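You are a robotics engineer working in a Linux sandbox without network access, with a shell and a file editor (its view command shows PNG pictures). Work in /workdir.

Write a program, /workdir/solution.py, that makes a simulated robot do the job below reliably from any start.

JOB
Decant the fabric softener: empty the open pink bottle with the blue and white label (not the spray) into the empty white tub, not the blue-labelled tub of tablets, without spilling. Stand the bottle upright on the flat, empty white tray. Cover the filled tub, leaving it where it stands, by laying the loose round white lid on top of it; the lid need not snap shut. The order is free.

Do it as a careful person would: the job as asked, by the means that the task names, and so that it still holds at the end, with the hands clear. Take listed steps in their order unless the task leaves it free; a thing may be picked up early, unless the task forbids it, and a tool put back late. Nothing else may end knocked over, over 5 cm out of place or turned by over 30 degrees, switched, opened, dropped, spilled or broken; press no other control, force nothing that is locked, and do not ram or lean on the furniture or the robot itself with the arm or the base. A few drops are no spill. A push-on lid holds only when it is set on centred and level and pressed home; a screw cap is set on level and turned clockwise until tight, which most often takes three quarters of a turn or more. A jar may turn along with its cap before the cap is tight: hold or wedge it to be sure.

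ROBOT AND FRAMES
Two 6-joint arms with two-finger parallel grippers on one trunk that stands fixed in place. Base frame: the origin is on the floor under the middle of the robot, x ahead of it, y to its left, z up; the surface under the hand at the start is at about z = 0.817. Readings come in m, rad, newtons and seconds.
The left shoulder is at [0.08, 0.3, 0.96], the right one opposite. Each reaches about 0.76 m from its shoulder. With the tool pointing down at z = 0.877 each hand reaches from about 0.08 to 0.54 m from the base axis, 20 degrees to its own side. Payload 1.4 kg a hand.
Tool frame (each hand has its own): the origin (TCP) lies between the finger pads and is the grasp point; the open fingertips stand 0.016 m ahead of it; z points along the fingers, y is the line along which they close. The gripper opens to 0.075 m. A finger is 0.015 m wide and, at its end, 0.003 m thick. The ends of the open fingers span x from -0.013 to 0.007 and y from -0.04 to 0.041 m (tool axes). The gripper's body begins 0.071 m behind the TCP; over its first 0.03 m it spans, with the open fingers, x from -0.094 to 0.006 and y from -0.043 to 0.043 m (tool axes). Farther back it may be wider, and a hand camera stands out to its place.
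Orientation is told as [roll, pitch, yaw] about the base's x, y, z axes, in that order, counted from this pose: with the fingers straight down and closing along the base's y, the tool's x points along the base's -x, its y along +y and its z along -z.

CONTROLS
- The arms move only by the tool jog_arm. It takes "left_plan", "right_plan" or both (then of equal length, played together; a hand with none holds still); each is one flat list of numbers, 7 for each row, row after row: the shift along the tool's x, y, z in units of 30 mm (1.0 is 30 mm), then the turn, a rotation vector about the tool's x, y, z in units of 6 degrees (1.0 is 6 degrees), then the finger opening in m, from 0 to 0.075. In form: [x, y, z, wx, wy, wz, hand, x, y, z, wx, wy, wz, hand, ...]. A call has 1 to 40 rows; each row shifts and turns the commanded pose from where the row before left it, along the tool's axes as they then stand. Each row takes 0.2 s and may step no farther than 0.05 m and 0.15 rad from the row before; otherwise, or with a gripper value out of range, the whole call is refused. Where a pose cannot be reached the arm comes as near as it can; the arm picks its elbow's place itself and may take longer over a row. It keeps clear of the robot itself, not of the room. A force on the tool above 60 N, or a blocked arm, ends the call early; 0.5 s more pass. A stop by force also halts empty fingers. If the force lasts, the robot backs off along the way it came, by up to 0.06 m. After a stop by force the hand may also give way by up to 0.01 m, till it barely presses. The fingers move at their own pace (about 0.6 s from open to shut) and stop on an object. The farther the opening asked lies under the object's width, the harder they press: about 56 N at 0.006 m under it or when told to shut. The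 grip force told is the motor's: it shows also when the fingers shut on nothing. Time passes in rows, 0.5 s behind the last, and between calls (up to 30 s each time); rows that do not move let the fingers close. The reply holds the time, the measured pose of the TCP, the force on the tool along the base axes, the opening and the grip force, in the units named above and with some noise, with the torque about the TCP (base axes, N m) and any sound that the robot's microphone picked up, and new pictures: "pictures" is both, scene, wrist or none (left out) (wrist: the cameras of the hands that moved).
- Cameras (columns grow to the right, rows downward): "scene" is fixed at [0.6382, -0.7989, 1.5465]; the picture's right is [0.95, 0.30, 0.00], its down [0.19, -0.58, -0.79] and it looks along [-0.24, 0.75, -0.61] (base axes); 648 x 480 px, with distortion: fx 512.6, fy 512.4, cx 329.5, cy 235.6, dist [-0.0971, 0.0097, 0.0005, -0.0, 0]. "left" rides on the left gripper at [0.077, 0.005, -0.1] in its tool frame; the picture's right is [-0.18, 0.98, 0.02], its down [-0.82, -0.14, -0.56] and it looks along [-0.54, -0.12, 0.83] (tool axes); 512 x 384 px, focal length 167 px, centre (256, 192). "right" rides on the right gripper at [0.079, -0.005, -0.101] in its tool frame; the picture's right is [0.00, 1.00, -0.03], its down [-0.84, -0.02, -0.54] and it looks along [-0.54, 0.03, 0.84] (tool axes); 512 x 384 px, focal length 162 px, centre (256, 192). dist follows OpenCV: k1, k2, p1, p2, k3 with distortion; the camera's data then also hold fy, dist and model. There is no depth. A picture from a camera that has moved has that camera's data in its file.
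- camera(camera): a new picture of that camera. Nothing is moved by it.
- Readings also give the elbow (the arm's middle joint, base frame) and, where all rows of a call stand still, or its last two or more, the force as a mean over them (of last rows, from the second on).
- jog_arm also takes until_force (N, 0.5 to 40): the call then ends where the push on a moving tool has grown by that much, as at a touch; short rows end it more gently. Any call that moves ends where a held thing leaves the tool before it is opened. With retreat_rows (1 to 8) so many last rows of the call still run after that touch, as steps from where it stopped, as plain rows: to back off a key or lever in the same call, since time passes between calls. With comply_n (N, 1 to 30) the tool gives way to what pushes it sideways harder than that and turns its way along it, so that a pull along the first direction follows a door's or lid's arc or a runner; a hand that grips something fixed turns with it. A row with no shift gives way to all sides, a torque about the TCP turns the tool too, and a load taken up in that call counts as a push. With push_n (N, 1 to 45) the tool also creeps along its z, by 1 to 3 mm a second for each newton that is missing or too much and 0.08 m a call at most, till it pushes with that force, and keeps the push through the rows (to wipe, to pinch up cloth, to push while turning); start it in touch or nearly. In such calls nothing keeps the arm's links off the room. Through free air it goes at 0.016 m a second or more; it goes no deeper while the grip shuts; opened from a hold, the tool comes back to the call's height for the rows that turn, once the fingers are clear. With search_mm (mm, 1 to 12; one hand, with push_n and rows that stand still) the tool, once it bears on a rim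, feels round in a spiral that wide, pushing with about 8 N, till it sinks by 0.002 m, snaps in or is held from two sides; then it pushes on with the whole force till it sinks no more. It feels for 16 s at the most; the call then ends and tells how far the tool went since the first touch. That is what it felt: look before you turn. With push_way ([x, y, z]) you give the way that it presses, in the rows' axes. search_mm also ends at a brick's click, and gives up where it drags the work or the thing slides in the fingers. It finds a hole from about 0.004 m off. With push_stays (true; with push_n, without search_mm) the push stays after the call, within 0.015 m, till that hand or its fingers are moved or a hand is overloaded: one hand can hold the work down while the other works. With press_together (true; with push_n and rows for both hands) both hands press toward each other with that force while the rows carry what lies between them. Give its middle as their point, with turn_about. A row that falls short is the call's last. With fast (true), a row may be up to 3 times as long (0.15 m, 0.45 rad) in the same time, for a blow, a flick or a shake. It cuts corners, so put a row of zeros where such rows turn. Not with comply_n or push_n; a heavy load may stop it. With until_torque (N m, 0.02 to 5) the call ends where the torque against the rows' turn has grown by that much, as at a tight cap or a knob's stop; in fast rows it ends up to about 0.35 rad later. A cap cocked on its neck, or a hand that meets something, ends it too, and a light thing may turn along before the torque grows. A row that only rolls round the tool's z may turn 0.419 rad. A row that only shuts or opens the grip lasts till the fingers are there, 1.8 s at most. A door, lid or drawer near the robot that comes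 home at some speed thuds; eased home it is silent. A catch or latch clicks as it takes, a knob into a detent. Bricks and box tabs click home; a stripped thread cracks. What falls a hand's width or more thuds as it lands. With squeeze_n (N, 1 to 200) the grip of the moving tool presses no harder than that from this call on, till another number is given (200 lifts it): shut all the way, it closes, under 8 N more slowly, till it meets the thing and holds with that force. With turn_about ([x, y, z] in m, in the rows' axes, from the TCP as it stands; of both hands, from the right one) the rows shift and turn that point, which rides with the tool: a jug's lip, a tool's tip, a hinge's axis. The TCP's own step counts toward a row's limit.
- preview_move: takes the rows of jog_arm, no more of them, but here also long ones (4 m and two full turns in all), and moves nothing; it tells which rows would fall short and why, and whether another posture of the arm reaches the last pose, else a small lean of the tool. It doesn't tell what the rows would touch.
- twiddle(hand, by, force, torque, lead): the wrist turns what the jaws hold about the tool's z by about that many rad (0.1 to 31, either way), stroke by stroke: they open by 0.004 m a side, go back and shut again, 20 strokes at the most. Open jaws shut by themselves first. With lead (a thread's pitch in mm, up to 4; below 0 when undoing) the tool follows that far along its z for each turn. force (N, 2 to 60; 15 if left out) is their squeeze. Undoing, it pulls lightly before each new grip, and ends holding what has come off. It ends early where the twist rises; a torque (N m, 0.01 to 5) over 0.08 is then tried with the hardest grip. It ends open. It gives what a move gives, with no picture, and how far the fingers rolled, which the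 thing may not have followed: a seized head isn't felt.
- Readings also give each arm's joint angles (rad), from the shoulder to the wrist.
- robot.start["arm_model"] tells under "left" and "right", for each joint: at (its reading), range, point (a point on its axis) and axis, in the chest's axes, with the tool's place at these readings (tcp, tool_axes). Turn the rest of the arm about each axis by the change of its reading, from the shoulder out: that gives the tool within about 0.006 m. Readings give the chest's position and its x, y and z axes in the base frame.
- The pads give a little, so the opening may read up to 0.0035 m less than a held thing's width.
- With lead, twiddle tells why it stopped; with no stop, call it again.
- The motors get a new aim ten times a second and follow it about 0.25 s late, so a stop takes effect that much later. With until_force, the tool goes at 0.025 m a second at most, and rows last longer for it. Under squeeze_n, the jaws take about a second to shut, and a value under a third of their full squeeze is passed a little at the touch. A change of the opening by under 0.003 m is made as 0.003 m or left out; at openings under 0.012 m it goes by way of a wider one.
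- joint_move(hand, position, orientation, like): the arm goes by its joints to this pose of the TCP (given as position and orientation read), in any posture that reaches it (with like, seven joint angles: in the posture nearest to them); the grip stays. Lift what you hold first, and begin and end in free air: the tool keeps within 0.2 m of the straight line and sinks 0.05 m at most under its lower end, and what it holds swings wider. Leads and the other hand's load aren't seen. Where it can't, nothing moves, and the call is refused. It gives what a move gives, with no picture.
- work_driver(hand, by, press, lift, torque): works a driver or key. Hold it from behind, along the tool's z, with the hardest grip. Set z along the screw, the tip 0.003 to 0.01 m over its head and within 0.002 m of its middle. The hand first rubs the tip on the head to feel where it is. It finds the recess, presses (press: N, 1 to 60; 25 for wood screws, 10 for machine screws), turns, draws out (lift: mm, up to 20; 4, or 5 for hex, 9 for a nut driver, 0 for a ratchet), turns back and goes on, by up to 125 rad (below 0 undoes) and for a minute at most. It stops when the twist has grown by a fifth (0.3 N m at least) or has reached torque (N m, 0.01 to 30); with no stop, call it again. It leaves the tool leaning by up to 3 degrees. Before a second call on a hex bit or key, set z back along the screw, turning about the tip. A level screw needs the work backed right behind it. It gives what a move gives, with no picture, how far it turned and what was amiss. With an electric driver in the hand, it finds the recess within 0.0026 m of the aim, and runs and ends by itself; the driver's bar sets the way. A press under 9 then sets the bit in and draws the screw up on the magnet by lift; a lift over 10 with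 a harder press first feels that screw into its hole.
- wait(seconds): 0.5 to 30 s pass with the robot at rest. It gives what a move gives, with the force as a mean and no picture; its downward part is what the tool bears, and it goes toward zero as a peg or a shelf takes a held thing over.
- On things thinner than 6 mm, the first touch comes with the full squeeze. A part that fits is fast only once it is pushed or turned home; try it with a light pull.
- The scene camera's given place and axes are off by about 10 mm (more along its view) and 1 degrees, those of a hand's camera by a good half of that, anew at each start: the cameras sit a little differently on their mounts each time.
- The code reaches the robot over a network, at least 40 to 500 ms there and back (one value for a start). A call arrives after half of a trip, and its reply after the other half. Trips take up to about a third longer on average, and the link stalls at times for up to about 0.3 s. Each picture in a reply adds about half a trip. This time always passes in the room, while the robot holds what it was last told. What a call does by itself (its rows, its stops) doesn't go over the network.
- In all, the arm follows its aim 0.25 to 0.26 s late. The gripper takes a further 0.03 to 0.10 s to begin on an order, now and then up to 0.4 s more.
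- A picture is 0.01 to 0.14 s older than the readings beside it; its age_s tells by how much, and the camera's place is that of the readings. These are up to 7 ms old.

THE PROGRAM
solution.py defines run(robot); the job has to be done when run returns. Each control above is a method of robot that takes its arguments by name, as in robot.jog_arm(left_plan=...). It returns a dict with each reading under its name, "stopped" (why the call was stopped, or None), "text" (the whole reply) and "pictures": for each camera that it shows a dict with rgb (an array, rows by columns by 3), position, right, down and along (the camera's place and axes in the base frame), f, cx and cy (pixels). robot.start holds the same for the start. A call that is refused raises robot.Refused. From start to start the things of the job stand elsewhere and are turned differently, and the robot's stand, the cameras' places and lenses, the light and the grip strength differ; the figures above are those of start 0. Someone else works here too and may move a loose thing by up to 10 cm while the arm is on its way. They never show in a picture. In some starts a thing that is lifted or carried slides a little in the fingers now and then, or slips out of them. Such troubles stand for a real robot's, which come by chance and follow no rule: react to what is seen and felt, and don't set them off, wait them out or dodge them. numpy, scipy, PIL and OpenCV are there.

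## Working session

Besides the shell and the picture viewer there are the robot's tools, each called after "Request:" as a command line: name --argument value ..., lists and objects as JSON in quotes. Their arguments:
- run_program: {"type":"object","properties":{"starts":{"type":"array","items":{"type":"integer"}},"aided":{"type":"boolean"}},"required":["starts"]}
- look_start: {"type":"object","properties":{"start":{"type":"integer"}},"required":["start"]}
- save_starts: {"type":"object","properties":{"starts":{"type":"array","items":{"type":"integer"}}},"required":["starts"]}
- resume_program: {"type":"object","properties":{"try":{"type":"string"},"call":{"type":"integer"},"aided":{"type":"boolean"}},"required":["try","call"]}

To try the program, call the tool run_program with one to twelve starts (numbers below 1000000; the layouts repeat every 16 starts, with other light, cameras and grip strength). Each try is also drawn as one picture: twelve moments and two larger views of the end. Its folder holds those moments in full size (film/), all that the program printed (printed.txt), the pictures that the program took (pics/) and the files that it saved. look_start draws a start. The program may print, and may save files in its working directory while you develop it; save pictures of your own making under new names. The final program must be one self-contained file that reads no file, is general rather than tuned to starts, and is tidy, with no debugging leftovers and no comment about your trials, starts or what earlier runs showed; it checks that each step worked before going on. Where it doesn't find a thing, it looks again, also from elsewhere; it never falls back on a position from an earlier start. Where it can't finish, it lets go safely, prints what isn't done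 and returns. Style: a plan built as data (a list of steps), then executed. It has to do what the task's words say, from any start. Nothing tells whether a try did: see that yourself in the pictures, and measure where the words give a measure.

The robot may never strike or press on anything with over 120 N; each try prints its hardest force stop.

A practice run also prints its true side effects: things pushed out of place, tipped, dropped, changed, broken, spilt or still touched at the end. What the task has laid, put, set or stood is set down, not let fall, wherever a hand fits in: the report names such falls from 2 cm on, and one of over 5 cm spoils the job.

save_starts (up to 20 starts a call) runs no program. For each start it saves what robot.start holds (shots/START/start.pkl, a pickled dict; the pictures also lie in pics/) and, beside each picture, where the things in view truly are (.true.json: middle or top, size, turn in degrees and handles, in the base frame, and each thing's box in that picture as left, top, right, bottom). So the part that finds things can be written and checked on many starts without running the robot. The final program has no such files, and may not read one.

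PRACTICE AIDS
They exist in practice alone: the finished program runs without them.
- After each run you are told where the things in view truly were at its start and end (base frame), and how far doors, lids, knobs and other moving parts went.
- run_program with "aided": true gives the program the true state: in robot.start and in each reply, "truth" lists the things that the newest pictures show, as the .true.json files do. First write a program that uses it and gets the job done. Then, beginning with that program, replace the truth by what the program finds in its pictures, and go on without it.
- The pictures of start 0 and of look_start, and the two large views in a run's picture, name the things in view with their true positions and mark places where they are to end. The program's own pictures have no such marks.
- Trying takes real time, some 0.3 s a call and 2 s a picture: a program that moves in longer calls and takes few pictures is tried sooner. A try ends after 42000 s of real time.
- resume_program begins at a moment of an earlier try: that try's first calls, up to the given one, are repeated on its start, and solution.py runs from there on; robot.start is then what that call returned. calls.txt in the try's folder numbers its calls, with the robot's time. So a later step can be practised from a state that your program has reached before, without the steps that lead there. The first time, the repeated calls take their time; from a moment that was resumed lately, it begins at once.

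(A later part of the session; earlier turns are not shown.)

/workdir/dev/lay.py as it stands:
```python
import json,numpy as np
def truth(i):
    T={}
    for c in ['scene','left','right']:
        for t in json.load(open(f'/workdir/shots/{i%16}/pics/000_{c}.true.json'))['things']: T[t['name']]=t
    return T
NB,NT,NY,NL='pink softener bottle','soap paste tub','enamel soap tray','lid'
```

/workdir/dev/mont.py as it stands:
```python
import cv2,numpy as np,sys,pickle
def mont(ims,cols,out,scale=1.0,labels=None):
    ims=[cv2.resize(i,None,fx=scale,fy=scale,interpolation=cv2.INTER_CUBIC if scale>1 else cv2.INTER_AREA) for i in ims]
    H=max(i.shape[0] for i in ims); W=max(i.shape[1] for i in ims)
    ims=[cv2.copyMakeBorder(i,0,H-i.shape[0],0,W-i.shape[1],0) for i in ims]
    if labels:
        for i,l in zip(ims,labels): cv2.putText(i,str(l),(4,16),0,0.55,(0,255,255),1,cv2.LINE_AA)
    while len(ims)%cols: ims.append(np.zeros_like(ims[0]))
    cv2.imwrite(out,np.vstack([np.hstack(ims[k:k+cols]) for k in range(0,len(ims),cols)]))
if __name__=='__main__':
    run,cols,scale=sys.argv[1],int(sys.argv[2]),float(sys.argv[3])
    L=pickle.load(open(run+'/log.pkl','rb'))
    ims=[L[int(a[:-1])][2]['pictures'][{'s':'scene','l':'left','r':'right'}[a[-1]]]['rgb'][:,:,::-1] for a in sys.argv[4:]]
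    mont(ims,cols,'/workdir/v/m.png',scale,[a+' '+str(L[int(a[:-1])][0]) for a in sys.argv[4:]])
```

View /workdir/v/m.png

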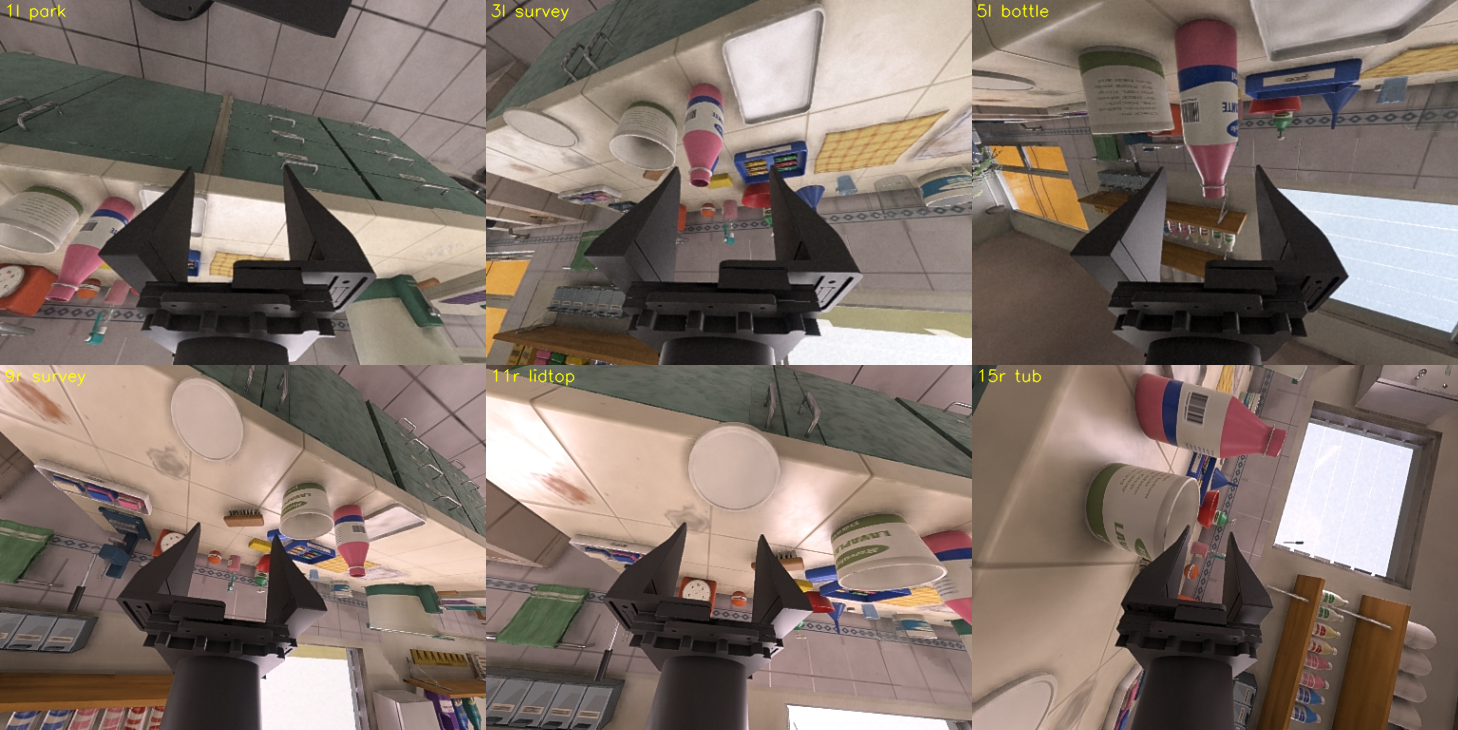

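```bash
mkdir -p /workdir/src && cd /workdir/src && cat > a_head.py <<'EOF'
"""Decant the fabric softener, stand the bottle on the tray and cover the tub.

Things are found by fitting their outlines to the pictures.  The straight lines
of the room tell how each camera, and so each hand, is truly turned.  The job is
a list of steps, each with an action and a check (see PLAN at the end).
"""
from collections import namedtuple
from itertools import combinations, product

import cv2
import numpy as np
from scipy.spatial.transform import Rotation

DEG = np.pi / 180
UP = np.array([0.0, 0.0, 1.0])


class Setback(Exception):
    """A step went wrong in a way that another attempt may mend."""


class GiveUp(Exception):
    """A step cannot be finished."""


# ---------------------------------------------------------------- geometry

def unit(v):
    v = np.asarray(v, float)
    return v / np.maximum(np.linalg.norm(v, axis=-1, keepdims=True), 1e-12)


def turn(vector):
    """Rotation matrices of rotation vectors."""
    vector = np.array(vector, float)
    return Rotation.from_rotvec(vector.reshape(-1, 3)).as_matrix().reshape(vector.shape + (3,))


def turn_vector(matrix):
    return Rotation.from_matrix(matrix).as_rotvec()


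def turn_onto(a, b):
    """The smallest rotation that takes direction a to direction b."""
    axis = np.cross(a, b)
    return turn(unit(axis) * np.arctan2(np.linalg.norm(axis), np.dot(a, b)))


def heading(angle):
    angle = np.asarray(angle, float)
    return np.stack([np.cos(angle), np.sin(angle), 0 * angle], -1)


def bearing(v):
    return np.arctan2(v[..., 1], v[..., 0])


def gap(a, b):
    """Level distance between two points."""
    return float(np.hypot(a[0] - b[0], a[1] - b[1]))


def dot(a, b):
    return (a * b).sum(-1)


def tool_axes(azimuth, pitch, roll=0.0):
    """Axes of a tool that points along azimuth, pitch below level, rolled about its z."""
    z = np.cos(pitch) * heading(azimuth) - np.sin(pitch) * UP
    y = heading(azimuth + np.pi / 2)
    return np.column_stack([np.cross(y, z), y, z]) @ turn([0, 0, roll])


class Pose:
    """A place and axes; both may carry leading dimensions to hold many poses."""

    def __init__(self, place, axes=None):
        self.place = np.array(place, float)
        self.axes = np.eye(3) if axes is None else np.array(axes, float)

    def __matmul__(self, other):
        return Pose(self.place + (self.axes @ other.place[..., None])[..., 0], self.axes @ other.axes)

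    def __getitem__(self, index):
        return Pose(self.place[index], self.axes[index])

    def inverse(self):
        back = np.swapaxes(self.axes, -1, -2)
        return Pose(-(back @ self.place[..., None])[..., 0], back)

    def apply(self, points):
        return np.asarray(points, float) @ np.swapaxes(self.axes, -1, -2) + self.place[..., None, :]

    def shifted(self, shift):
        return Pose(self.place + shift, self.axes)

    def tilt(self):
        return np.arccos(np.clip(self.axes[..., 2, 2], -1, 1))

    def line_to(self, other, step=0.01, swing=3 * DEG):
        """Poses along the straight way to another pose, that one included."""
        vector = turn_vector(other.axes @ self.axes.T)
        shift = other.place - self.place
        count = int(max(np.linalg.norm(shift) / step, np.linalg.norm(vector) / swing)) + 1
        part = np.arange(1, count + 1)[:, None] / count
        return Pose(self.place + part * shift, turn(part * vector) @ self.axes)


EOF
cat > c_shapes.py <<'EOF'
# ---------------------------------------------------------------- shapes

# How red, green and blue change across an edge, going outward or upward.
ANY = (0.0, 0.0, 0.0)
LIGHTER = (0.33, 0.33, 0.33)
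PINKER = (1.0, -1.0, 0.0)
PALER = (-1.0, 1.0, 0.0)

Outline = namedtuple("Outline", "points along across change")


def join(outlines):
    return Outline(*(np.concatenate(parts) for parts in zip(*outlines)))


def stroke(a, b, across, change, count):
    """Outline samples along a straight edge."""
    a, b = np.array(a, float), np.array(b, float)
    part = (np.arange(count)[:, None] + 0.5) / count
    return Outline(a + part * (b - a), *(np.tile(v, (count, 1)) for v in ((b - a) / count, across, change)))


class Round:
    """A thing that is round about its z, with the origin under its foot.

    walls: (height, radius, height, radius, change) of the flanks that show in outline.
    rings: (height, radius, change, kind) of its level edges; kind is "foot", "band" or "rim".
    """

    def __init__(self, name, profile, walls, rings):
        self.name, self.walls, self.rings = name, walls, rings
        self.heights, self.radii = np.array(profile).T
        self.height, self.radius = self.heights[-1], self.radii.max()
        spokes = heading(np.arange(16) * np.pi / 8)
        levels = np.union1d(self.heights, np.arange(0, self.height, 0.02))
        self.cloud = np.concatenate([spokes * np.interp(h, self.heights, self.radii) + h * UP for h in levels])

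    def outline(self, eye):
        """The edges that show from the eye, which is given in the thing's own frame."""
        far, toward = max(np.hypot(eye[0], eye[1]), 1e-6), bearing(eye)
        parts = []
        for h0, r0, h1, r1, change in self.walls:
            cosine = (r0 + (r1 - r0) / (h1 - h0) * (eye[2] - h0)) / far
            if abs(cosine) < 0.95:
                for out in heading(toward + np.array([-1, 1]) * np.arccos(cosine)):
                    parts.append(stroke(r0 * out + h0 * UP, r1 * out + h1 * UP, out, change,
                                        max(3, int((h1 - h0) / 0.004))))
        for h, r, change, kind in self.rings:
            count = int(2 * np.pi * r / 0.005)
            out = heading(toward + np.arange(count) * 2 * np.pi / count)
            whole = (kind == "rim" and eye[2] > h) or (kind == "foot" and eye[2] < h)
            if not whole:
                out = out[out @ eye > r + 0.08 * far]
            across = np.tile(UP, (len(out), 1)) if kind == "band" else out + (UP if kind == "rim" else -UP)
            if whole:
                across = out
            parts.append(Outline(r * out + h * UP, np.cross(UP, out) * 0.005, across, np.tile(change, (len(out), 1))))
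        return join(parts)

    def distance(self, points):
        """About how far points, in the thing's frame, lie outside it."""
        out = np.hypot(points[..., 0], points[..., 1]) - np.interp(points[..., 2], self.heights, self.radii)
        return outside(out, points[..., 2] - self.height)


class Tray:
    """A shallow oblong dish with rounded corners, with the origin under its middle."""
    name = "tray"
    half = np.array([0.085, 0.070])
    corner, height, floor, radius = 0.016, 0.016, 0.003, 0.10

    def __init__(self):
        self.cloud = np.array([[x * self.half[0], y * self.half[1], h]
                               for x, y, h in product((-1, 1), (-1, 1), (0, self.height))])

    def outline(self, eye):
        parts = []
        for k, out in enumerate(heading(np.arange(4) * np.pi / 2)):
            middle = out * (self.half[k % 2] - 0.001) + self.height * UP
            side = np.cross(UP, out) * (self.half[1 - k % 2] - self.corner)
            parts.append(stroke(middle - side, middle + side, out, ANY, 22))
        return join(parts)

    def distance(self, points):
        return outside((np.abs(points[..., :2]) - self.half).max(-1), points[..., 2] - self.height)


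def outside(a, b):
    """Signed distance from a square corner, given the distances beyond its two faces."""
    return np.hypot(np.maximum(a, 0), np.maximum(b, 0)) + np.minimum(np.maximum(a, b), 0)


BOTTLE = Round("bottle", [(0, 0.0335), (0.120, 0.0335), (0.168, 0.016), (0.188, 0.016)],
               [(0.008, 0.033, 0.040, 0.033, PALER), (0.044, 0.0335, 0.116, 0.0335, ANY),
                (0.128, 0.030, 0.162, 0.0175, PALER), (0.177, 0.015, 0.186, 0.015, PALER)],
               [(0.002, 0.032, PALER, "foot"), (0.043, 0.0335, PALER, "band"), (0.056, 0.0335, LIGHTER, "band"),
                (0.118, 0.0335, PINKER, "band"), (0.188, 0.015, PALER, "rim")])
TUB = Round("tub", [(0, 0.054), (0.097, 0.061)],
            [(0.005, 0.054, 0.090, 0.060, ANY)],
            [(0.017, 0.055, LIGHTER, "band"), (0.097, 0.0605, ANY, "rim")])
LID = Round("lid", [(0, 0.065), (0.0095, 0.065)],
            [(0.002, 0.065, 0.0075, 0.065, ANY)],
            [(0.0, 0.065, ANY, "foot"), (0.0092, 0.0648, ANY, "rim")])
TRAY = Tray()

# The outline of a finger as its camera sees it: x, y beyond the pad, z in the tool's frame.
FINGER_INNER = [(-0.003, 0.0, 0.016), (-0.010, 0.0, 0.006), (-0.022, 0.0, -0.015), (-0.048, 0.0, -0.048)]
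FINGER_OUTER = [(0.002, 0.002, 0.015), (0.004, 0.009, -0.005), (0.005, 0.018, -0.024), (0.006, 0.027, -0.043)]


def finger_outline(opening):
    parts = []
    for side, (line, out) in product((-1, 1), ((FINGER_INNER, -1), (FINGER_OUTER, 1))):
        line = (np.array(line) + [0, opening / 2, 0]) * [1, side, 1]
        parts += [stroke(a, b, (0, side * out, 0), LIGHTER, 8) for a, b in zip(line, line[1:])]
    return join(parts)


EOF
cat > d_view.py <<'EOF'
# ---------------------------------------------------------------- pictures

class View:
    """One picture, with the best known pose of its camera (x right, y down, z along the view)."""

    def __init__(self, picture, arm=None):
        self.arm = arm
        self.rgb = np.ascontiguousarray(picture["rgb"], np.uint8)
        self.image = cv2.GaussianBlur(self.rgb.astype(np.float32), (0, 0), 0.6)
        self.focal = np.array([picture["f"], picture.get("fy", picture["f"])])
        self.centre = np.array([picture["cx"], picture["cy"]]) - 0.5
        self.lens = np.array(picture.get("dist", np.zeros(5)), float)
        u, _, v = np.linalg.svd(np.column_stack([picture["right"], picture["down"], picture["along"]]))
        self.pose = Pose(picture["position"], u @ v)
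        self.cover = np.full(self.rgb.shape[:2], np.inf, np.float32)

    def project(self, points):
        local = (points - self.pose.place) @ self.pose.axes
        depth = np.maximum(local[..., 2], 1e-3)
        x, y = local[..., 0] / depth, local[..., 1] / depth
        if self.lens.any():
            k1, k2, p1, p2, k3 = self.lens
            r = np.minimum(x * x + y * y, 1.5)
            grow = 1 + r * (k1 + r * (k2 + r * k3))
            x, y = (x * grow + 2 * p1 * x * y + p2 * (r + 2 * x * x),
                    y * grow + 2 * p2 * x * y + p1 * (r + 2 * y * y))
        return np.clip(np.stack([x, y], -1) * self.focal + self.centre, -1e4, 1e4)

    def rays(self, pixels):
        flat = ((np.asarray(pixels, float) - self.centre) / self.focal).reshape(-1, 1, 2)
        flat = cv2.undistortPoints(flat, np.eye(3), self.lens).reshape(-1, 2)
        return unit(np.column_stack([flat, np.ones(len(flat))]))

    def sample(self, pixels):
        return cv2.remap(self.image, pixels.astype(np.float32), None, cv2.INTER_CUBIC,
                         borderMode=cv2.BORDER_REPLICATE)

    def covered(self, clouds):
        """A map of the distance behind which convex bodies hide the view."""
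        cover = self.cover.copy()
        for cloud in clouds:
            ahead = cloud[(cloud - self.pose.place) @ self.pose.axes[:, 2] > 0.01]
            if len(ahead) > 3:
                mask = np.zeros(cover.shape, np.uint8)
                cv2.fillConvexPoly(mask, cv2.convexHull(np.round(self.project(ahead)).astype(np.int32)), 1)
                mask = cv2.dilate(mask, np.ones((5, 5), np.uint8)) > 0
                cover[mask] = np.minimum(cover[mask], np.linalg.norm(cloud.mean(0) - self.pose.place))
        return cover

    def shows(self, points, cover=None):
        cover = self.cover if cover is None else cover
        pixels = np.round(self.project(points)).astype(int)
        within = np.clip(pixels, 3, np.array(cover.shape[::-1]) - 4)
        free = np.linalg.norm(points - self.pose.place, axis=-1) < cover[within[..., 1], within[..., 0]]
        return free & (within == pixels).all(-1)

    def room_axes(self, guess, span):
        """The camera's axes in the room's square frame, from straight lines, and how unsure they are."""
        grey = (255 * (cv2.cvtColor(self.rgb, cv2.COLOR_RGB2GRAY) / 255.0) ** 0.7).astype(np.uint8)
        lines = cv2.createLineSegmentDetector(cv2.LSD_REFINE_STD, 0.8, 0.6, 1.2).detect(grey)[0]
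        lines = np.zeros((0, 4)) if lines is None else lines.reshape(-1, 4)
        length = np.hypot(*(lines[:, :2] - lines[:, 2:]).T)
        column, row = np.clip((lines[:, :2] + lines[:, 2:]) / 2, 0, np.array(grey.shape[::-1]) - 1).astype(int).T
        keep = (length > 14) & np.isinf(self.cover[row, column])
        if keep.sum() < 12:
            return guess, span
        a, b, length = self.rays(lines[keep, :2]), self.rays(lines[keep, 2:]), length[keep]
        normal, middle = unit(np.cross(a, b)).T, unit(a + b).T

        def lean(axes):
            return np.sqrt(np.maximum(1 - (axes @ middle) ** 2, 0.02))

        ticks = np.arange(-span, span + 1e-6, 1.5 * DEG)
        grid = np.array(list(product(ticks, repeat=3)))
        tried = turn(grid) @ guess
        votes = np.exp(-0.5 * ((np.abs(tried @ normal) / lean(tried)).min(1) / 0.022) ** 2) @ np.minimum(length, 100)
        axes = tried[np.argmax(votes * np.exp(-0.1 * dot(grid, grid) / span ** 2))]
        noise, each = 0.003 + 0.25 / length, np.arange(len(length))
        for slack in (0.02, 0.012, 0.008, 0.004, 0.002, 0, 0, 0):
            turned, scale = axes @ normal, lean(axes)
            way = np.abs(turned / scale).argmin(0)
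            miss = (turned / scale)[way, each]
            slope = np.cross(turned.T, np.eye(3)[way]) / scale[way, each, None]
            weight = np.maximum(1 - (miss / (3 * (noise + slack))) ** 2, 0) ** 2 / noise ** 2
            sure = slope.T @ (slope * weight[:, None]) + np.eye(3) / span ** 2
            axes = turn(-np.linalg.solve(sure, slope.T @ (weight * miss))) @ axes
        return axes, np.linalg.eigvalsh(sure)[0] ** -0.5

    def profiles(self, outline, pose, reach, cover):
        """Edge strength across an outline: its points, pixels, normals, weights, offsets and strengths."""
        points = pose.apply(outline.points)
        seen = self.shows(points, cover)
        if seen.sum() < 4:
            return None
        points, change = points[seen], outline.change[seen]
        pixels = self.project(points)
        along = self.project(points + outline.along[seen] @ pose.axes.T) - pixels
        across = self.project(points + 1e-4 * outline.across[seen] @ pose.axes.T) - pixels
        normal = unit(along[:, ::-1] * [1, -1])
        normal *= np.where(dot(normal, across) < 0, -1, 1)[:, None]
        offsets = np.arange(-reach - 1.5, reach + 1.6, 0.5)
        line = pixels[:, None] + offsets[:, None] * normal[:, None]
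        colour = sum(self.sample(line + k * unit(along)[:, None]) for k in (-1, 0, 1)) / 3
        step = (colour[:, 3:] - colour[:, :-3]) / (colour.mean((1, 2), keepdims=True) + 20)
        light = step.mean(-1)
        loose = np.sqrt(light ** 2 + 2 * ((step - light[..., None]) ** 2).sum(-1))
        strength = np.where(change.any(1)[:, None], np.maximum(dot(step, change[:, None]), 0), loose)
        weight = np.minimum(np.linalg.norm(along, axis=1) / 3, 1)
        return Profiles(outline.points[seen], pixels, normal, weight, (offsets[3:] + offsets[:-3]) / 2, strength)


Profiles = namedtuple("Profiles", "points pixels normal weight offsets strength")
Fit = namedtuple("Fit", "pose sure support shown")


def clarity(strength):
    return strength ** 2 / (strength ** 2 + 0.04 ** 2)


def nearest_edges(found, reach):
    """For each profile, the offset of the likeliest edge and how clear that edge is."""
    left, middle, right = found.strength[:, :-2], found.strength[:, 1:-1], found.strength[:, 2:]
    offsets = found.offsets[1:-1]
    appeal = middle / (middle + 0.15) * np.exp(-(offsets / reach) ** 2) * ((middle >= left) & (middle > right))
    each, best = np.arange(len(middle)), appeal.argmax(1)
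    a, b, c = left[each, best], middle[each, best], right[each, best]
    fine = np.clip(0.25 * (c - a) / np.maximum(2 * b - a - c, 1e-9), -0.25, 0.25)
    return offsets[best] + fine, clarity(b) * (appeal[each, best] > 0)


def nudged(pose, change):
    return Pose(pose.place + change[:3], turn(change[3:]) @ pose.axes)


def slopes(view, found, pose):
    """How many pixels each outline point moves along its normal for a change of the pose."""
    moved = [view.project(nudged(pose, 1e-5 * way).apply(found.points)) for way in np.eye(6)]
    return np.column_stack([dot(m - found.pixels, found.normal) / 1e-5 for m in moved])


def fit_outline(looks, outline_from, start, spread, search=0):
    """Fit a thing's pose to the edges in one or more (view, cover) pairs.

    The columns of spread are the changes of pose (shift, turn) of one standard deviation.  With
    search, that many poses round the start are scored first and the best of them are refined.
    """
    def measure(pose, reach):
        for view, cover in looks:
            outline = outline_from((view.pose.place - pose.place) @ pose.axes)
            found = view.profiles(outline, pose, reach, cover)
            if found:
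                yield found, slopes(view, found, pose), len(found.points) / len(outline.points)

    def refine(state):
        for reach in (3, 2.5, 2, 2):
            rows = [(slope, found.weight, *nearest_edges(found, reach), [shown])
                    for found, slope, shown in measure(nudged(start, spread @ state), reach)]
            if not rows:
                return Fit(start, np.zeros((6, 6)), 0.0, 0.0), 0.0
            slope, share, offset, clear, shown = (np.concatenate(part) for part in zip(*rows))
            lever, change = slope @ spread, np.zeros(len(state))
            for width in (reach, 1.0, 0.7, 0.7):
                weight = share * clear / (1 + ((offset - lever @ change) / width) ** 2) ** 2 / EDGE_NOISE ** 2
                change = np.linalg.solve(lever.T @ (lever * weight[:, None]) + np.eye(len(state)),
                                         lever.T @ (weight * offset) - state)
            state = state + change
        support = share @ (clear * np.exp(-0.5 * (offset - lever @ change) ** 2)) / share.sum()
        fit = Fit(nudged(start, spread @ state), slope.T @ (slope * weight[:, None]), support, shown.max())
        return fit, support * np.exp(-0.01 * state @ state)

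    seeds = [np.zeros(spread.shape[1])]
    if search:
        tried = np.random.default_rng(0).normal(0, 1.2, (search, spread.shape[1]))
        score, moves = np.zeros(search), [np.zeros((search, 1))]
        for found, slope, _ in measure(start, 30):
            soft = cv2.GaussianBlur(found.strength / (found.strength + 0.1), (7, 1), 1.5)
            moves.append(tried @ (slope @ spread).T)
            index = np.clip(np.round((moves[-1] - found.offsets[0]) * 2).astype(int), 0, len(found.offsets) - 1)
            score += soft[np.arange(len(soft)), index] @ found.weight
        moves = np.hstack(moves)
        for _ in range(3):
            best = np.argmax(score)
            seeds.append(tried[best])
            score[((moves - moves[best]) ** 2).mean(1) < 4] = -1
    return max((refine(seed) for seed in seeds), key=lambda result: result[1])[0]


def spread_of(shift, swing=(0, 0, 0), axes=None):
    """Independent deviations along and about the given axes, as fit_outline takes them."""
    axes = np.eye(3) if axes is None else axes
    full = np.kron(np.eye(2), axes) * np.concatenate([np.broadcast_to(shift, 3), np.broadcast_to(swing, 3)])
    return full[:, np.abs(full).sum(0) > 0]


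EDGE_NOISE = 1.0


EOF
cd ../dev && cat > lib.py <<'EOF'
import glob as _g, pickle, time, sys
for _f in sorted(_g.glob('/workdir/src/*.py')): exec(compile(open(_f).read(),_f,'exec'))
from mont import mont
from lay import truth,NB,NT,NY,NL
np.set_printoptions(precision=2,suppress=True,linewidth=220)
def rpose(r,h): return Pose(r[h+'_position'],Rotation.from_euler('xyz',r[h+'_orientation']).as_matrix()@np.diag([-1.,1,-1]))
def load(run): return pickle.load(open(f'/workdir/runs/{run}/log.pkl','rb'))
NAMES={'bottle':NB,'tub':NT,'tray':NY,'lid':NL}
def tpose(T,s):
    t=T[NAMES[s.name]]; return Pose([t['centre'][0],t['centre'][1],t['foot_top_z'][0]],turn([0,0,t['yaw']*DEG]) if s.name=='tray' else None)
def crop(view,shape,pose,size=256,cover=None,dots=True,outline=None):
    o=outline or shape.outline((view.pose.place-pose.place)@pose.axes); P=pose.apply(o.points); uv=view.project(P); ok=view.shows(P,cover)
    w=np.clip(uv,0,view.rgb.shape[1::-1]); lo,hi=w.min(0),w.max(0); c=(lo+hi)/2; s=size/((hi-lo).max()*1.2+6)
    M=np.array([[s,0,size/2-s*c[0]],[0,s,size/2-s*c[1]]]); im=cv2.warpAffine(view.rgb[:,:,::-1],M,(size,size),flags=cv2.INTER_CUBIC)
    if dots:
        for p,k in zip(uv*s+M[:,2],ok): cv2.circle(im,tuple(np.round(p*16).astype(int).tolist()),10,(0,255,0) if k else (0,0,255),-1,cv2.LINE_AA,4)
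    return im
EOF
cat > cal_f.py <<'EOF'
from lib import *
import lib
S=[1,2,3,4,5,6,7,8,9,10,11,14]; V=[]
for s in S:
    L=load(f'007_start{s}')
    for h,I in (('left',(0,1,3)),('right',(0,2,9))):
        p=dict(L[0][2]['pictures'][h]); p['rgb']=np.mean([L[i][2]['pictures'][h]['rgb'] for i in I],0).astype(np.uint8)
        v=View(p); v.pose=rpose(L[0][2],h).inverse()@v.pose; V.append(v)
zi=[0.0155,0.012,0.006,-0.004,-0.015,-0.030,-0.046]; zo=[0.0145,0.008,0.0,-0.008,-0.02,-0.032,-0.042]
I0=np.array(FINGER_INNER)[::-1];O0=np.array(FINGER_OUTER)[::-1]
I=np.array([[np.interp(z,I0[:,2],I0[:,0]),0,z] for z in zi]);O=np.array([[np.interp(z,O0[:,2],O0[:,0]),np.interp(z,O0[:,2],O0[:,1]),z] for z in zo])
def setm(x):
    I[:,0]=x[:7];O[:,1]=x[7:]; lib.FINGER_INNER=I;lib.FINGER_OUTER=O; return finger_outline(0.0749)
x=np.r_[I[:,0],O[:,1]]
for it in range(8):
    o=setm(x); F=[fit_outline([(v,None)],lambda e:o,Pose([0,0,0]),spread_of(0.004,0.5*DEG),search=3000) for v in V]
    A=[];b=[]
    ds=[(setm(x+1e-5*e).points-o.points) for e in np.eye(14)]
    for v,f in zip(V,F):
        fo=v.profiles(o,f.pose,4,None); off,cl=nearest_edges(fo,4); w=np.sqrt(cl/(1+off**2))
        A.append(np.column_stack([dot(v.project(f.pose.apply(o.points+d))-fo.pixels,fo.normal)/1e-5 for d in ds])*w[:,None]); b.append(off*w)
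    x=x+np.linalg.lstsq(np.vstack(A),np.concatenate(b))[0]
    P=np.array([np.r_[f.pose.place*1000,turn_vector(f.pose.axes)/DEG] for f in F])
    print(it,np.mean([f.support for f in F]).round(3),min(f.support for f in F).round(2),P.mean(0),P.std(0))
o=setm(x); print((I*1000).round(1).tolist(),(O*1000).round(1).tolist())
mont([crop(v,None,f.pose,380,outline=o)[70:310] for v,f in list(zip(V,F))[:8]],4,'../v/m.png')
EOF
python3 cal_f.py
```

```text
0 0.638 0.4 [-4.19  0.59 -0.56 -0.02  0.1   0.02] [4.67 3.65 4.16 0.15 0.05 0.11]
1 0.772 0.68 [-4.52  0.76  0.28  0.09  0.32 -0.03] [5.36 3.96 5.25 0.35 0.1  0.18]
2 0.811 0.51 [-4.04  0.59 -0.41  0.08  0.25 -0.03] [4.9  3.68 4.18 0.4  0.12 0.21]
3 0.853 0.75 [-4.53  0.77  0.3   0.07  0.19 -0.03] [5.38 3.97 5.27 0.39 0.13 0.22]
4 0.854 0.74 [-4.56  0.77  0.24  0.03  0.16 -0.  ] [5.4  3.97 5.29 0.37 0.15 0.2 ]
5 0.856 0.74 [-4.54  0.77  0.23  0.03  0.15  0.  ] [5.39 3.97 5.3  0.36 0.16 0.2 ]
6 0.858 0.76 [-4.45  0.77  0.24  0.07  0.13 -0.02] [5.35 3.97 5.3  0.38 0.17 0.22]
7 0.858 0.76 [-4.4   0.77  0.22  0.07  0.13 -0.02] [5.34 3.97 5.3  0.38 0.18 0.22]
[[0.9, 0.0, 15.5], [-3.9, 0.0, 12.0], [-9.4, 0.0, 6.0], [-17.0, 0.0, -4.0], [-23.9, 0.0, -15.0], [-33.9, 0.0, -30.0], [-45.8, 0.0, -46.0]] [[2.0, 8.8, 14.5], [2.7, 9.6, 8.0], [3.5, 10.2, 0.0], [4.2, 11.9, -8.0], [4.8, 16.4, -20.0], [5.4, 20.8, -32.0], [5.9, 24.5, -42.0]]
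```

View /workdir/v/m.png

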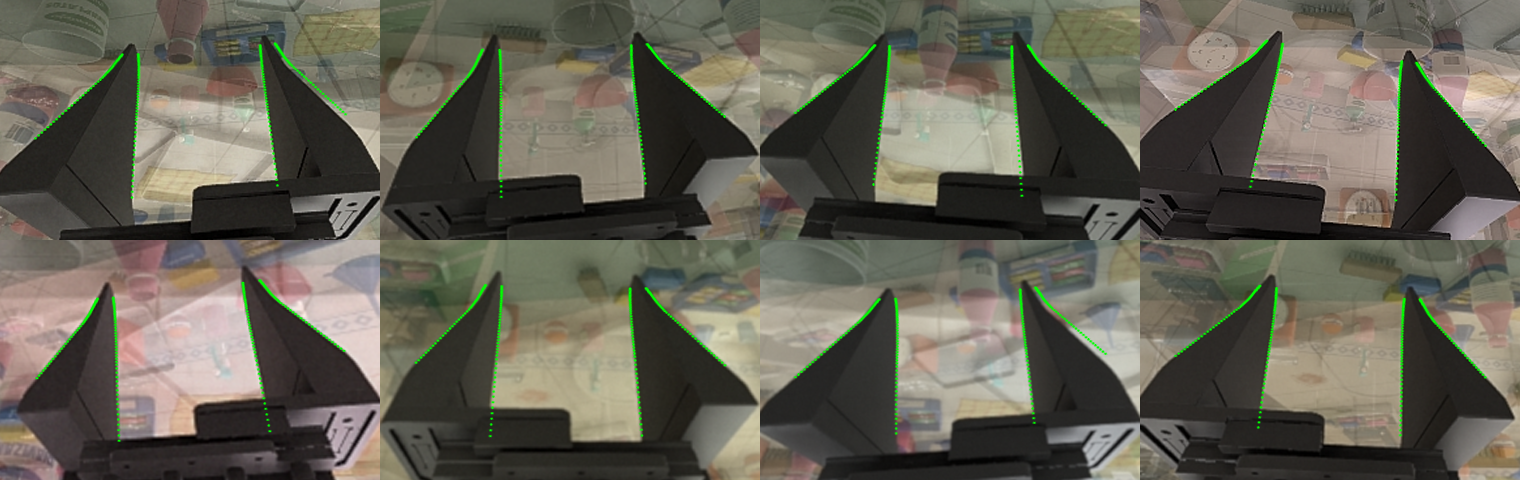

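```bash
cd /workdir/dev && python3 - <<'EOF'
s=open('../src/c_shapes.py').read()
s=s.replace('''        parts += [stroke(a, b, (0, side * out, 0), LIGHTER, 8) for a, b in zip(line, line[1:])]
''','''        parts += [stroke(a, b, (0, side * out, 0), LIGHTER, 5) for a, b in zip(line, line[1:])]
        tip = (np.array(FINGER_TIP) + [0, opening / 2, 0]) * [1, side, 1]
        parts += 3 * [stroke(tip - [0, 0.002, 0], tip + [0, 0.002, 0], (1, 0, 1), LIGHTER, 1)]
''').replace("FINGER_INNER = [","FINGER_TIP = (0.002, 0.001, 0.016)\nFINGER_INNER = [")
open('../src/c_shapes.py','w').write(s)
s=open('cal_f.py').read()
s=s.replace("zi=[0.0155,0.012,0.006,-0.004,-0.015,-0.030,-0.046]","zi=[0.015,0.011,0.006,-0.002,-0.012,-0.022,-0.032]")
s=s.replace("I0=np.array","""for s in range(12,40):
    st=pickle.load(open(f'../shots/{s}/start.pkl','rb'))
    for h in ('left','right'):
        v=View(st['pictures'][h]); v.pose=rpose(st,h).inverse()@v.pose; V.append(v)
I0=np.array""",1).replace("range(8):","range(14):").replace("spread_of(0.004,0.5*DEG),search=3000","spread_of(0.005,0.6*DEG),search=8000")
s=s.replace("    print(it,","    if it>10: print(it,")
s=s.replace("list(zip(V,F))[:8]","sorted(list(zip(V,F))[:24],key=lambda a:a[1].support)[:8]")
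open('cal_f.py','w').write(s)
EOF
python3 cal_f.py
```

```text
11 0.84 0.55 [-3.78  0.47  0.22 -0.01  0.16  0.01] [5.22 3.95 5.38 0.43 0.25 0.29]
12 0.84 0.55 [-3.73  0.47  0.21 -0.02  0.15  0.02] [5.23 3.95 5.4  0.41 0.25 0.28]
13 0.841 0.55 [-3.71  0.46  0.21 -0.01  0.18  0.  ] [5.22 3.95 5.39 0.42 0.25 0.29]
[[-0.7, 0.0, 15.0], [-4.8, 0.0, 11.0], [-9.4, 0.0, 6.0], [-15.7, 0.0, -2.0], [-22.0, 0.0, -12.0], [-28.7, 0.0, -22.0], [-35.5, 0.0, -32.0]] [[2.0, 8.6, 14.5], [2.7, 9.3, 8.0], [3.5, 10.0, 0.0], [4.2, 11.6, -8.0], [4.8, 16.1, -20.0], [5.4, 20.5, -32.0], [5.9, 24.2, -42.0]]
```

View /workdir/v/m.png

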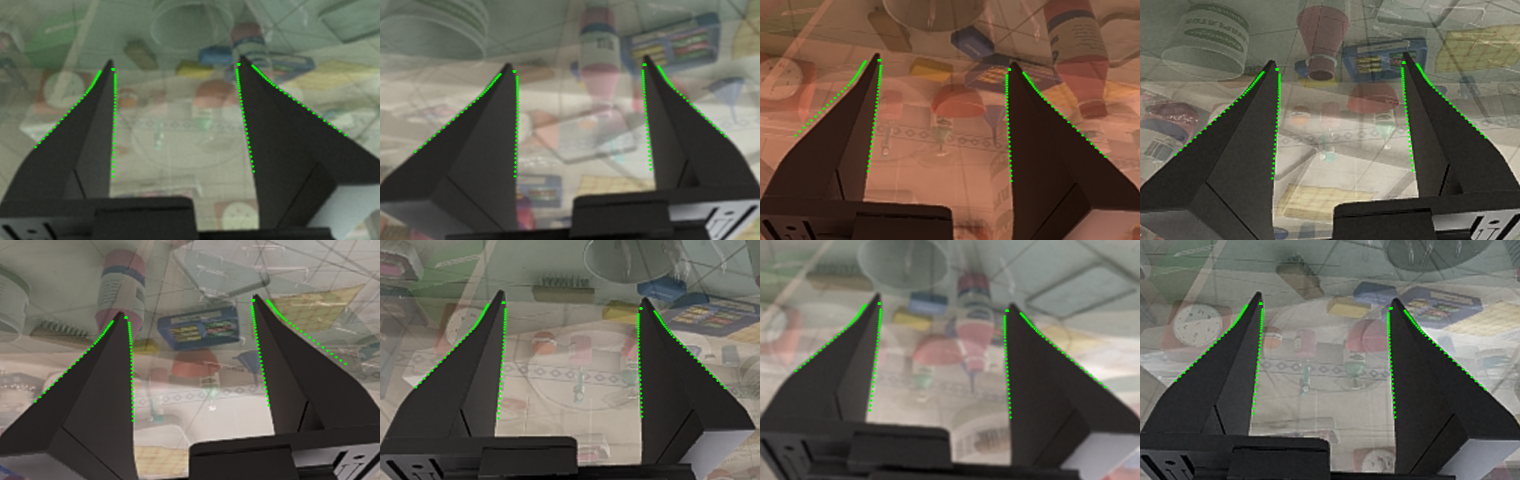

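```bash
cd /workdir/dev && sed -i 's/for reach in (3, 2.5, 2, 2):/for reach in (4, 4, 3, 2, 2):/; s/for width in (reach, 1.0, 0.7, 0.7):/for width in reach * np.array([1.2, 0.8, 0.5, 0.5]):/' ../src/d_view.py && cat > cal_f.py <<'EOF'
from lib import *
import lib
S=[1,2,3,4,5,6,7,8,9,10,11,14]; V=[]
def mk(L,h,I):
    p=dict(L[0][2]['pictures'][h]); p['rgb']=np.mean([L[i][2]['pictures'][h]['rgb'] for i in I],0).astype(np.uint8)
    v=View(p); v.pose=rpose(L[0][2],h).inverse()@v.pose; return v,L[I[-1]][2][h+'_opening']
for s in S:
    L=load(f'007_start{s}')
    V.append([mk(L,'left',(0,1,3))]); V.append([mk(L,'right',(0,2,9)),mk(L,'right',(12,13,15))])
for s in range(12,40):
    st=pickle.load(open(f'../shots/{s}/start.pkl','rb'))
    for h in ('left','right'): V.append([mk([(0,0,st)],h,(0,))])
X=(np.array([[6,3,19],[3,1,18],[-4.8, 0.0, 11.0], [-9.4, 0.0, 6.0], [-15.7, 0.0, -2.0], [-22.0, 0.0, -12.0], [-28.7, 0.0, -22.0], [-35.5, 0.0, -32.0],[5,5,18],[2.0, 8.6, 14.5], [3.5, 10.0, 0.0], [4.2, 11.6, -8.0], [4.8, 16.1, -20.0], [5.4, 20.5, -32.0], [5.9, 24.2, -42.0]])-[3.7,0,0])/1000
def setm(x,op):
    X=x.reshape(-1,3); lib.FINGER_TIP=X[0]; lib.FINGER_INNER=X[1:8];lib.FINGER_OUTER=X[8:]; return finger_outline(op)
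x=X.ravel(); sp=spread_of(0.005,0.6*DEG)
o=setm(x,0.0749); P=[fit_outline([(vs[0][0],None)],lambda e:o,Pose([0,0,0]),sp,search=8000).pose for vs in V]
n=len(x); N=n+6*len(V); x0=x.copy()
for it in range(12):
    H=np.zeros((N,N)); g=np.zeros(N); rs=[]
    C=np.eye(n)*0.0012**2+np.kron(np.ones((15,15)),np.eye(3))*0.01**2+np.kron(np.exp(-((X[:,None]-X[None])**2).sum(-1)/0.03**2),np.eye(3))*0.004**2
    Ci=np.linalg.inv(C); H[:n,:n]+=Ci; g[:n]-=Ci@(x-x0); cache={}
    for k,vs in enumerate(V):
        idx=np.r_[np.arange(n),n+6*k+np.arange(6)]; st=np.r_[P[k].place,turn_vector(P[k].axes)]; W=np.linalg.inv(sp@sp.T)
        H[np.ix_(idx[n:],idx[n:])]+=W; g[idx[n:]]-=W@st
        for v,op in vs:
            if op not in cache:
                o=setm(x,op); cache[op]=o,[(setm(x+1e-5*e,op).points-o.points) for e in np.eye(n)]
            o,ds=cache[op]; fo=v.profiles(o,P[k],4,None); off,cl=nearest_edges(fo,4); w=cl/(1+off**2/(4 if it<4 else 0.5))*4*fo.weight; rs.append(np.median(np.abs(off)))
            J=np.column_stack([dot(v.project(P[k].apply(o.points+d))-fo.pixels,fo.normal)/1e-5 for d in ds]+[slopes(v,fo,P[k])])
            H[np.ix_(idx,idx)]+=J.T@(J*w[:,None]); g[idx]+=J.T@(w*off)
    d=np.linalg.solve(H,g); x=x+d[:n]; P=[nudged(p,d[n+6*k:n+6*k+6]) for k,p in enumerate(P)]
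Q=np.array([np.r_[p.place*1000,turn_vector(p.axes)/DEG] for p in P]); print(np.sort(rs)[[0,46,-3,-2,-1]],Q.mean(0),Q.std(0))
print((x.reshape(-1,3)*1000).round(1).tolist())
o=setm(x,0.0749); F=[fit_outline([(vs[0][0],None)],lambda e:o,Pose([0,0,0]),sp,search=8000) for vs in V]
print(np.sort([np.linalg.norm(f.pose.place-p.place)*1000 for f,p in zip(F,P)])[-12:], np.sort([f.support for f in F])[:5])
EOF
python3 cal_f.py
```

```text
[0.05 0.1  0.15 0.15 0.69] [ 0.02  0.43 -0.01 -0.06  0.   -0.07] [5.11 3.93 5.68 0.39 0.39 0.35]
[[5.8, 0.7, 15.2], [3.2, 0.3, 16.3], [-5.2, 0.1, 15.9], [-10.2, 0.1, 10.4], [-17.5, 0.1, 1.7], [-26.4, 0.7, -8.3], [-35.2, 1.3, -17.9], [-43.4, 1.9, -26.7], [5.8, 2.2, 15.5], [5.7, 3.0, 13.0], [5.8, 5.7, -2.4], [6.0, 7.3, -11.7], [6.2, 11.9, -23.6], [6.3, 16.5, -34.7], [6.4, 20.2, -43.8]]
[0.45 0.45 0.46 0.49 0.52 0.54 0.54 0.6  0.66 0.69 0.73 0.9 ] [0.54 0.94 0.96 0.96 0.96]
```

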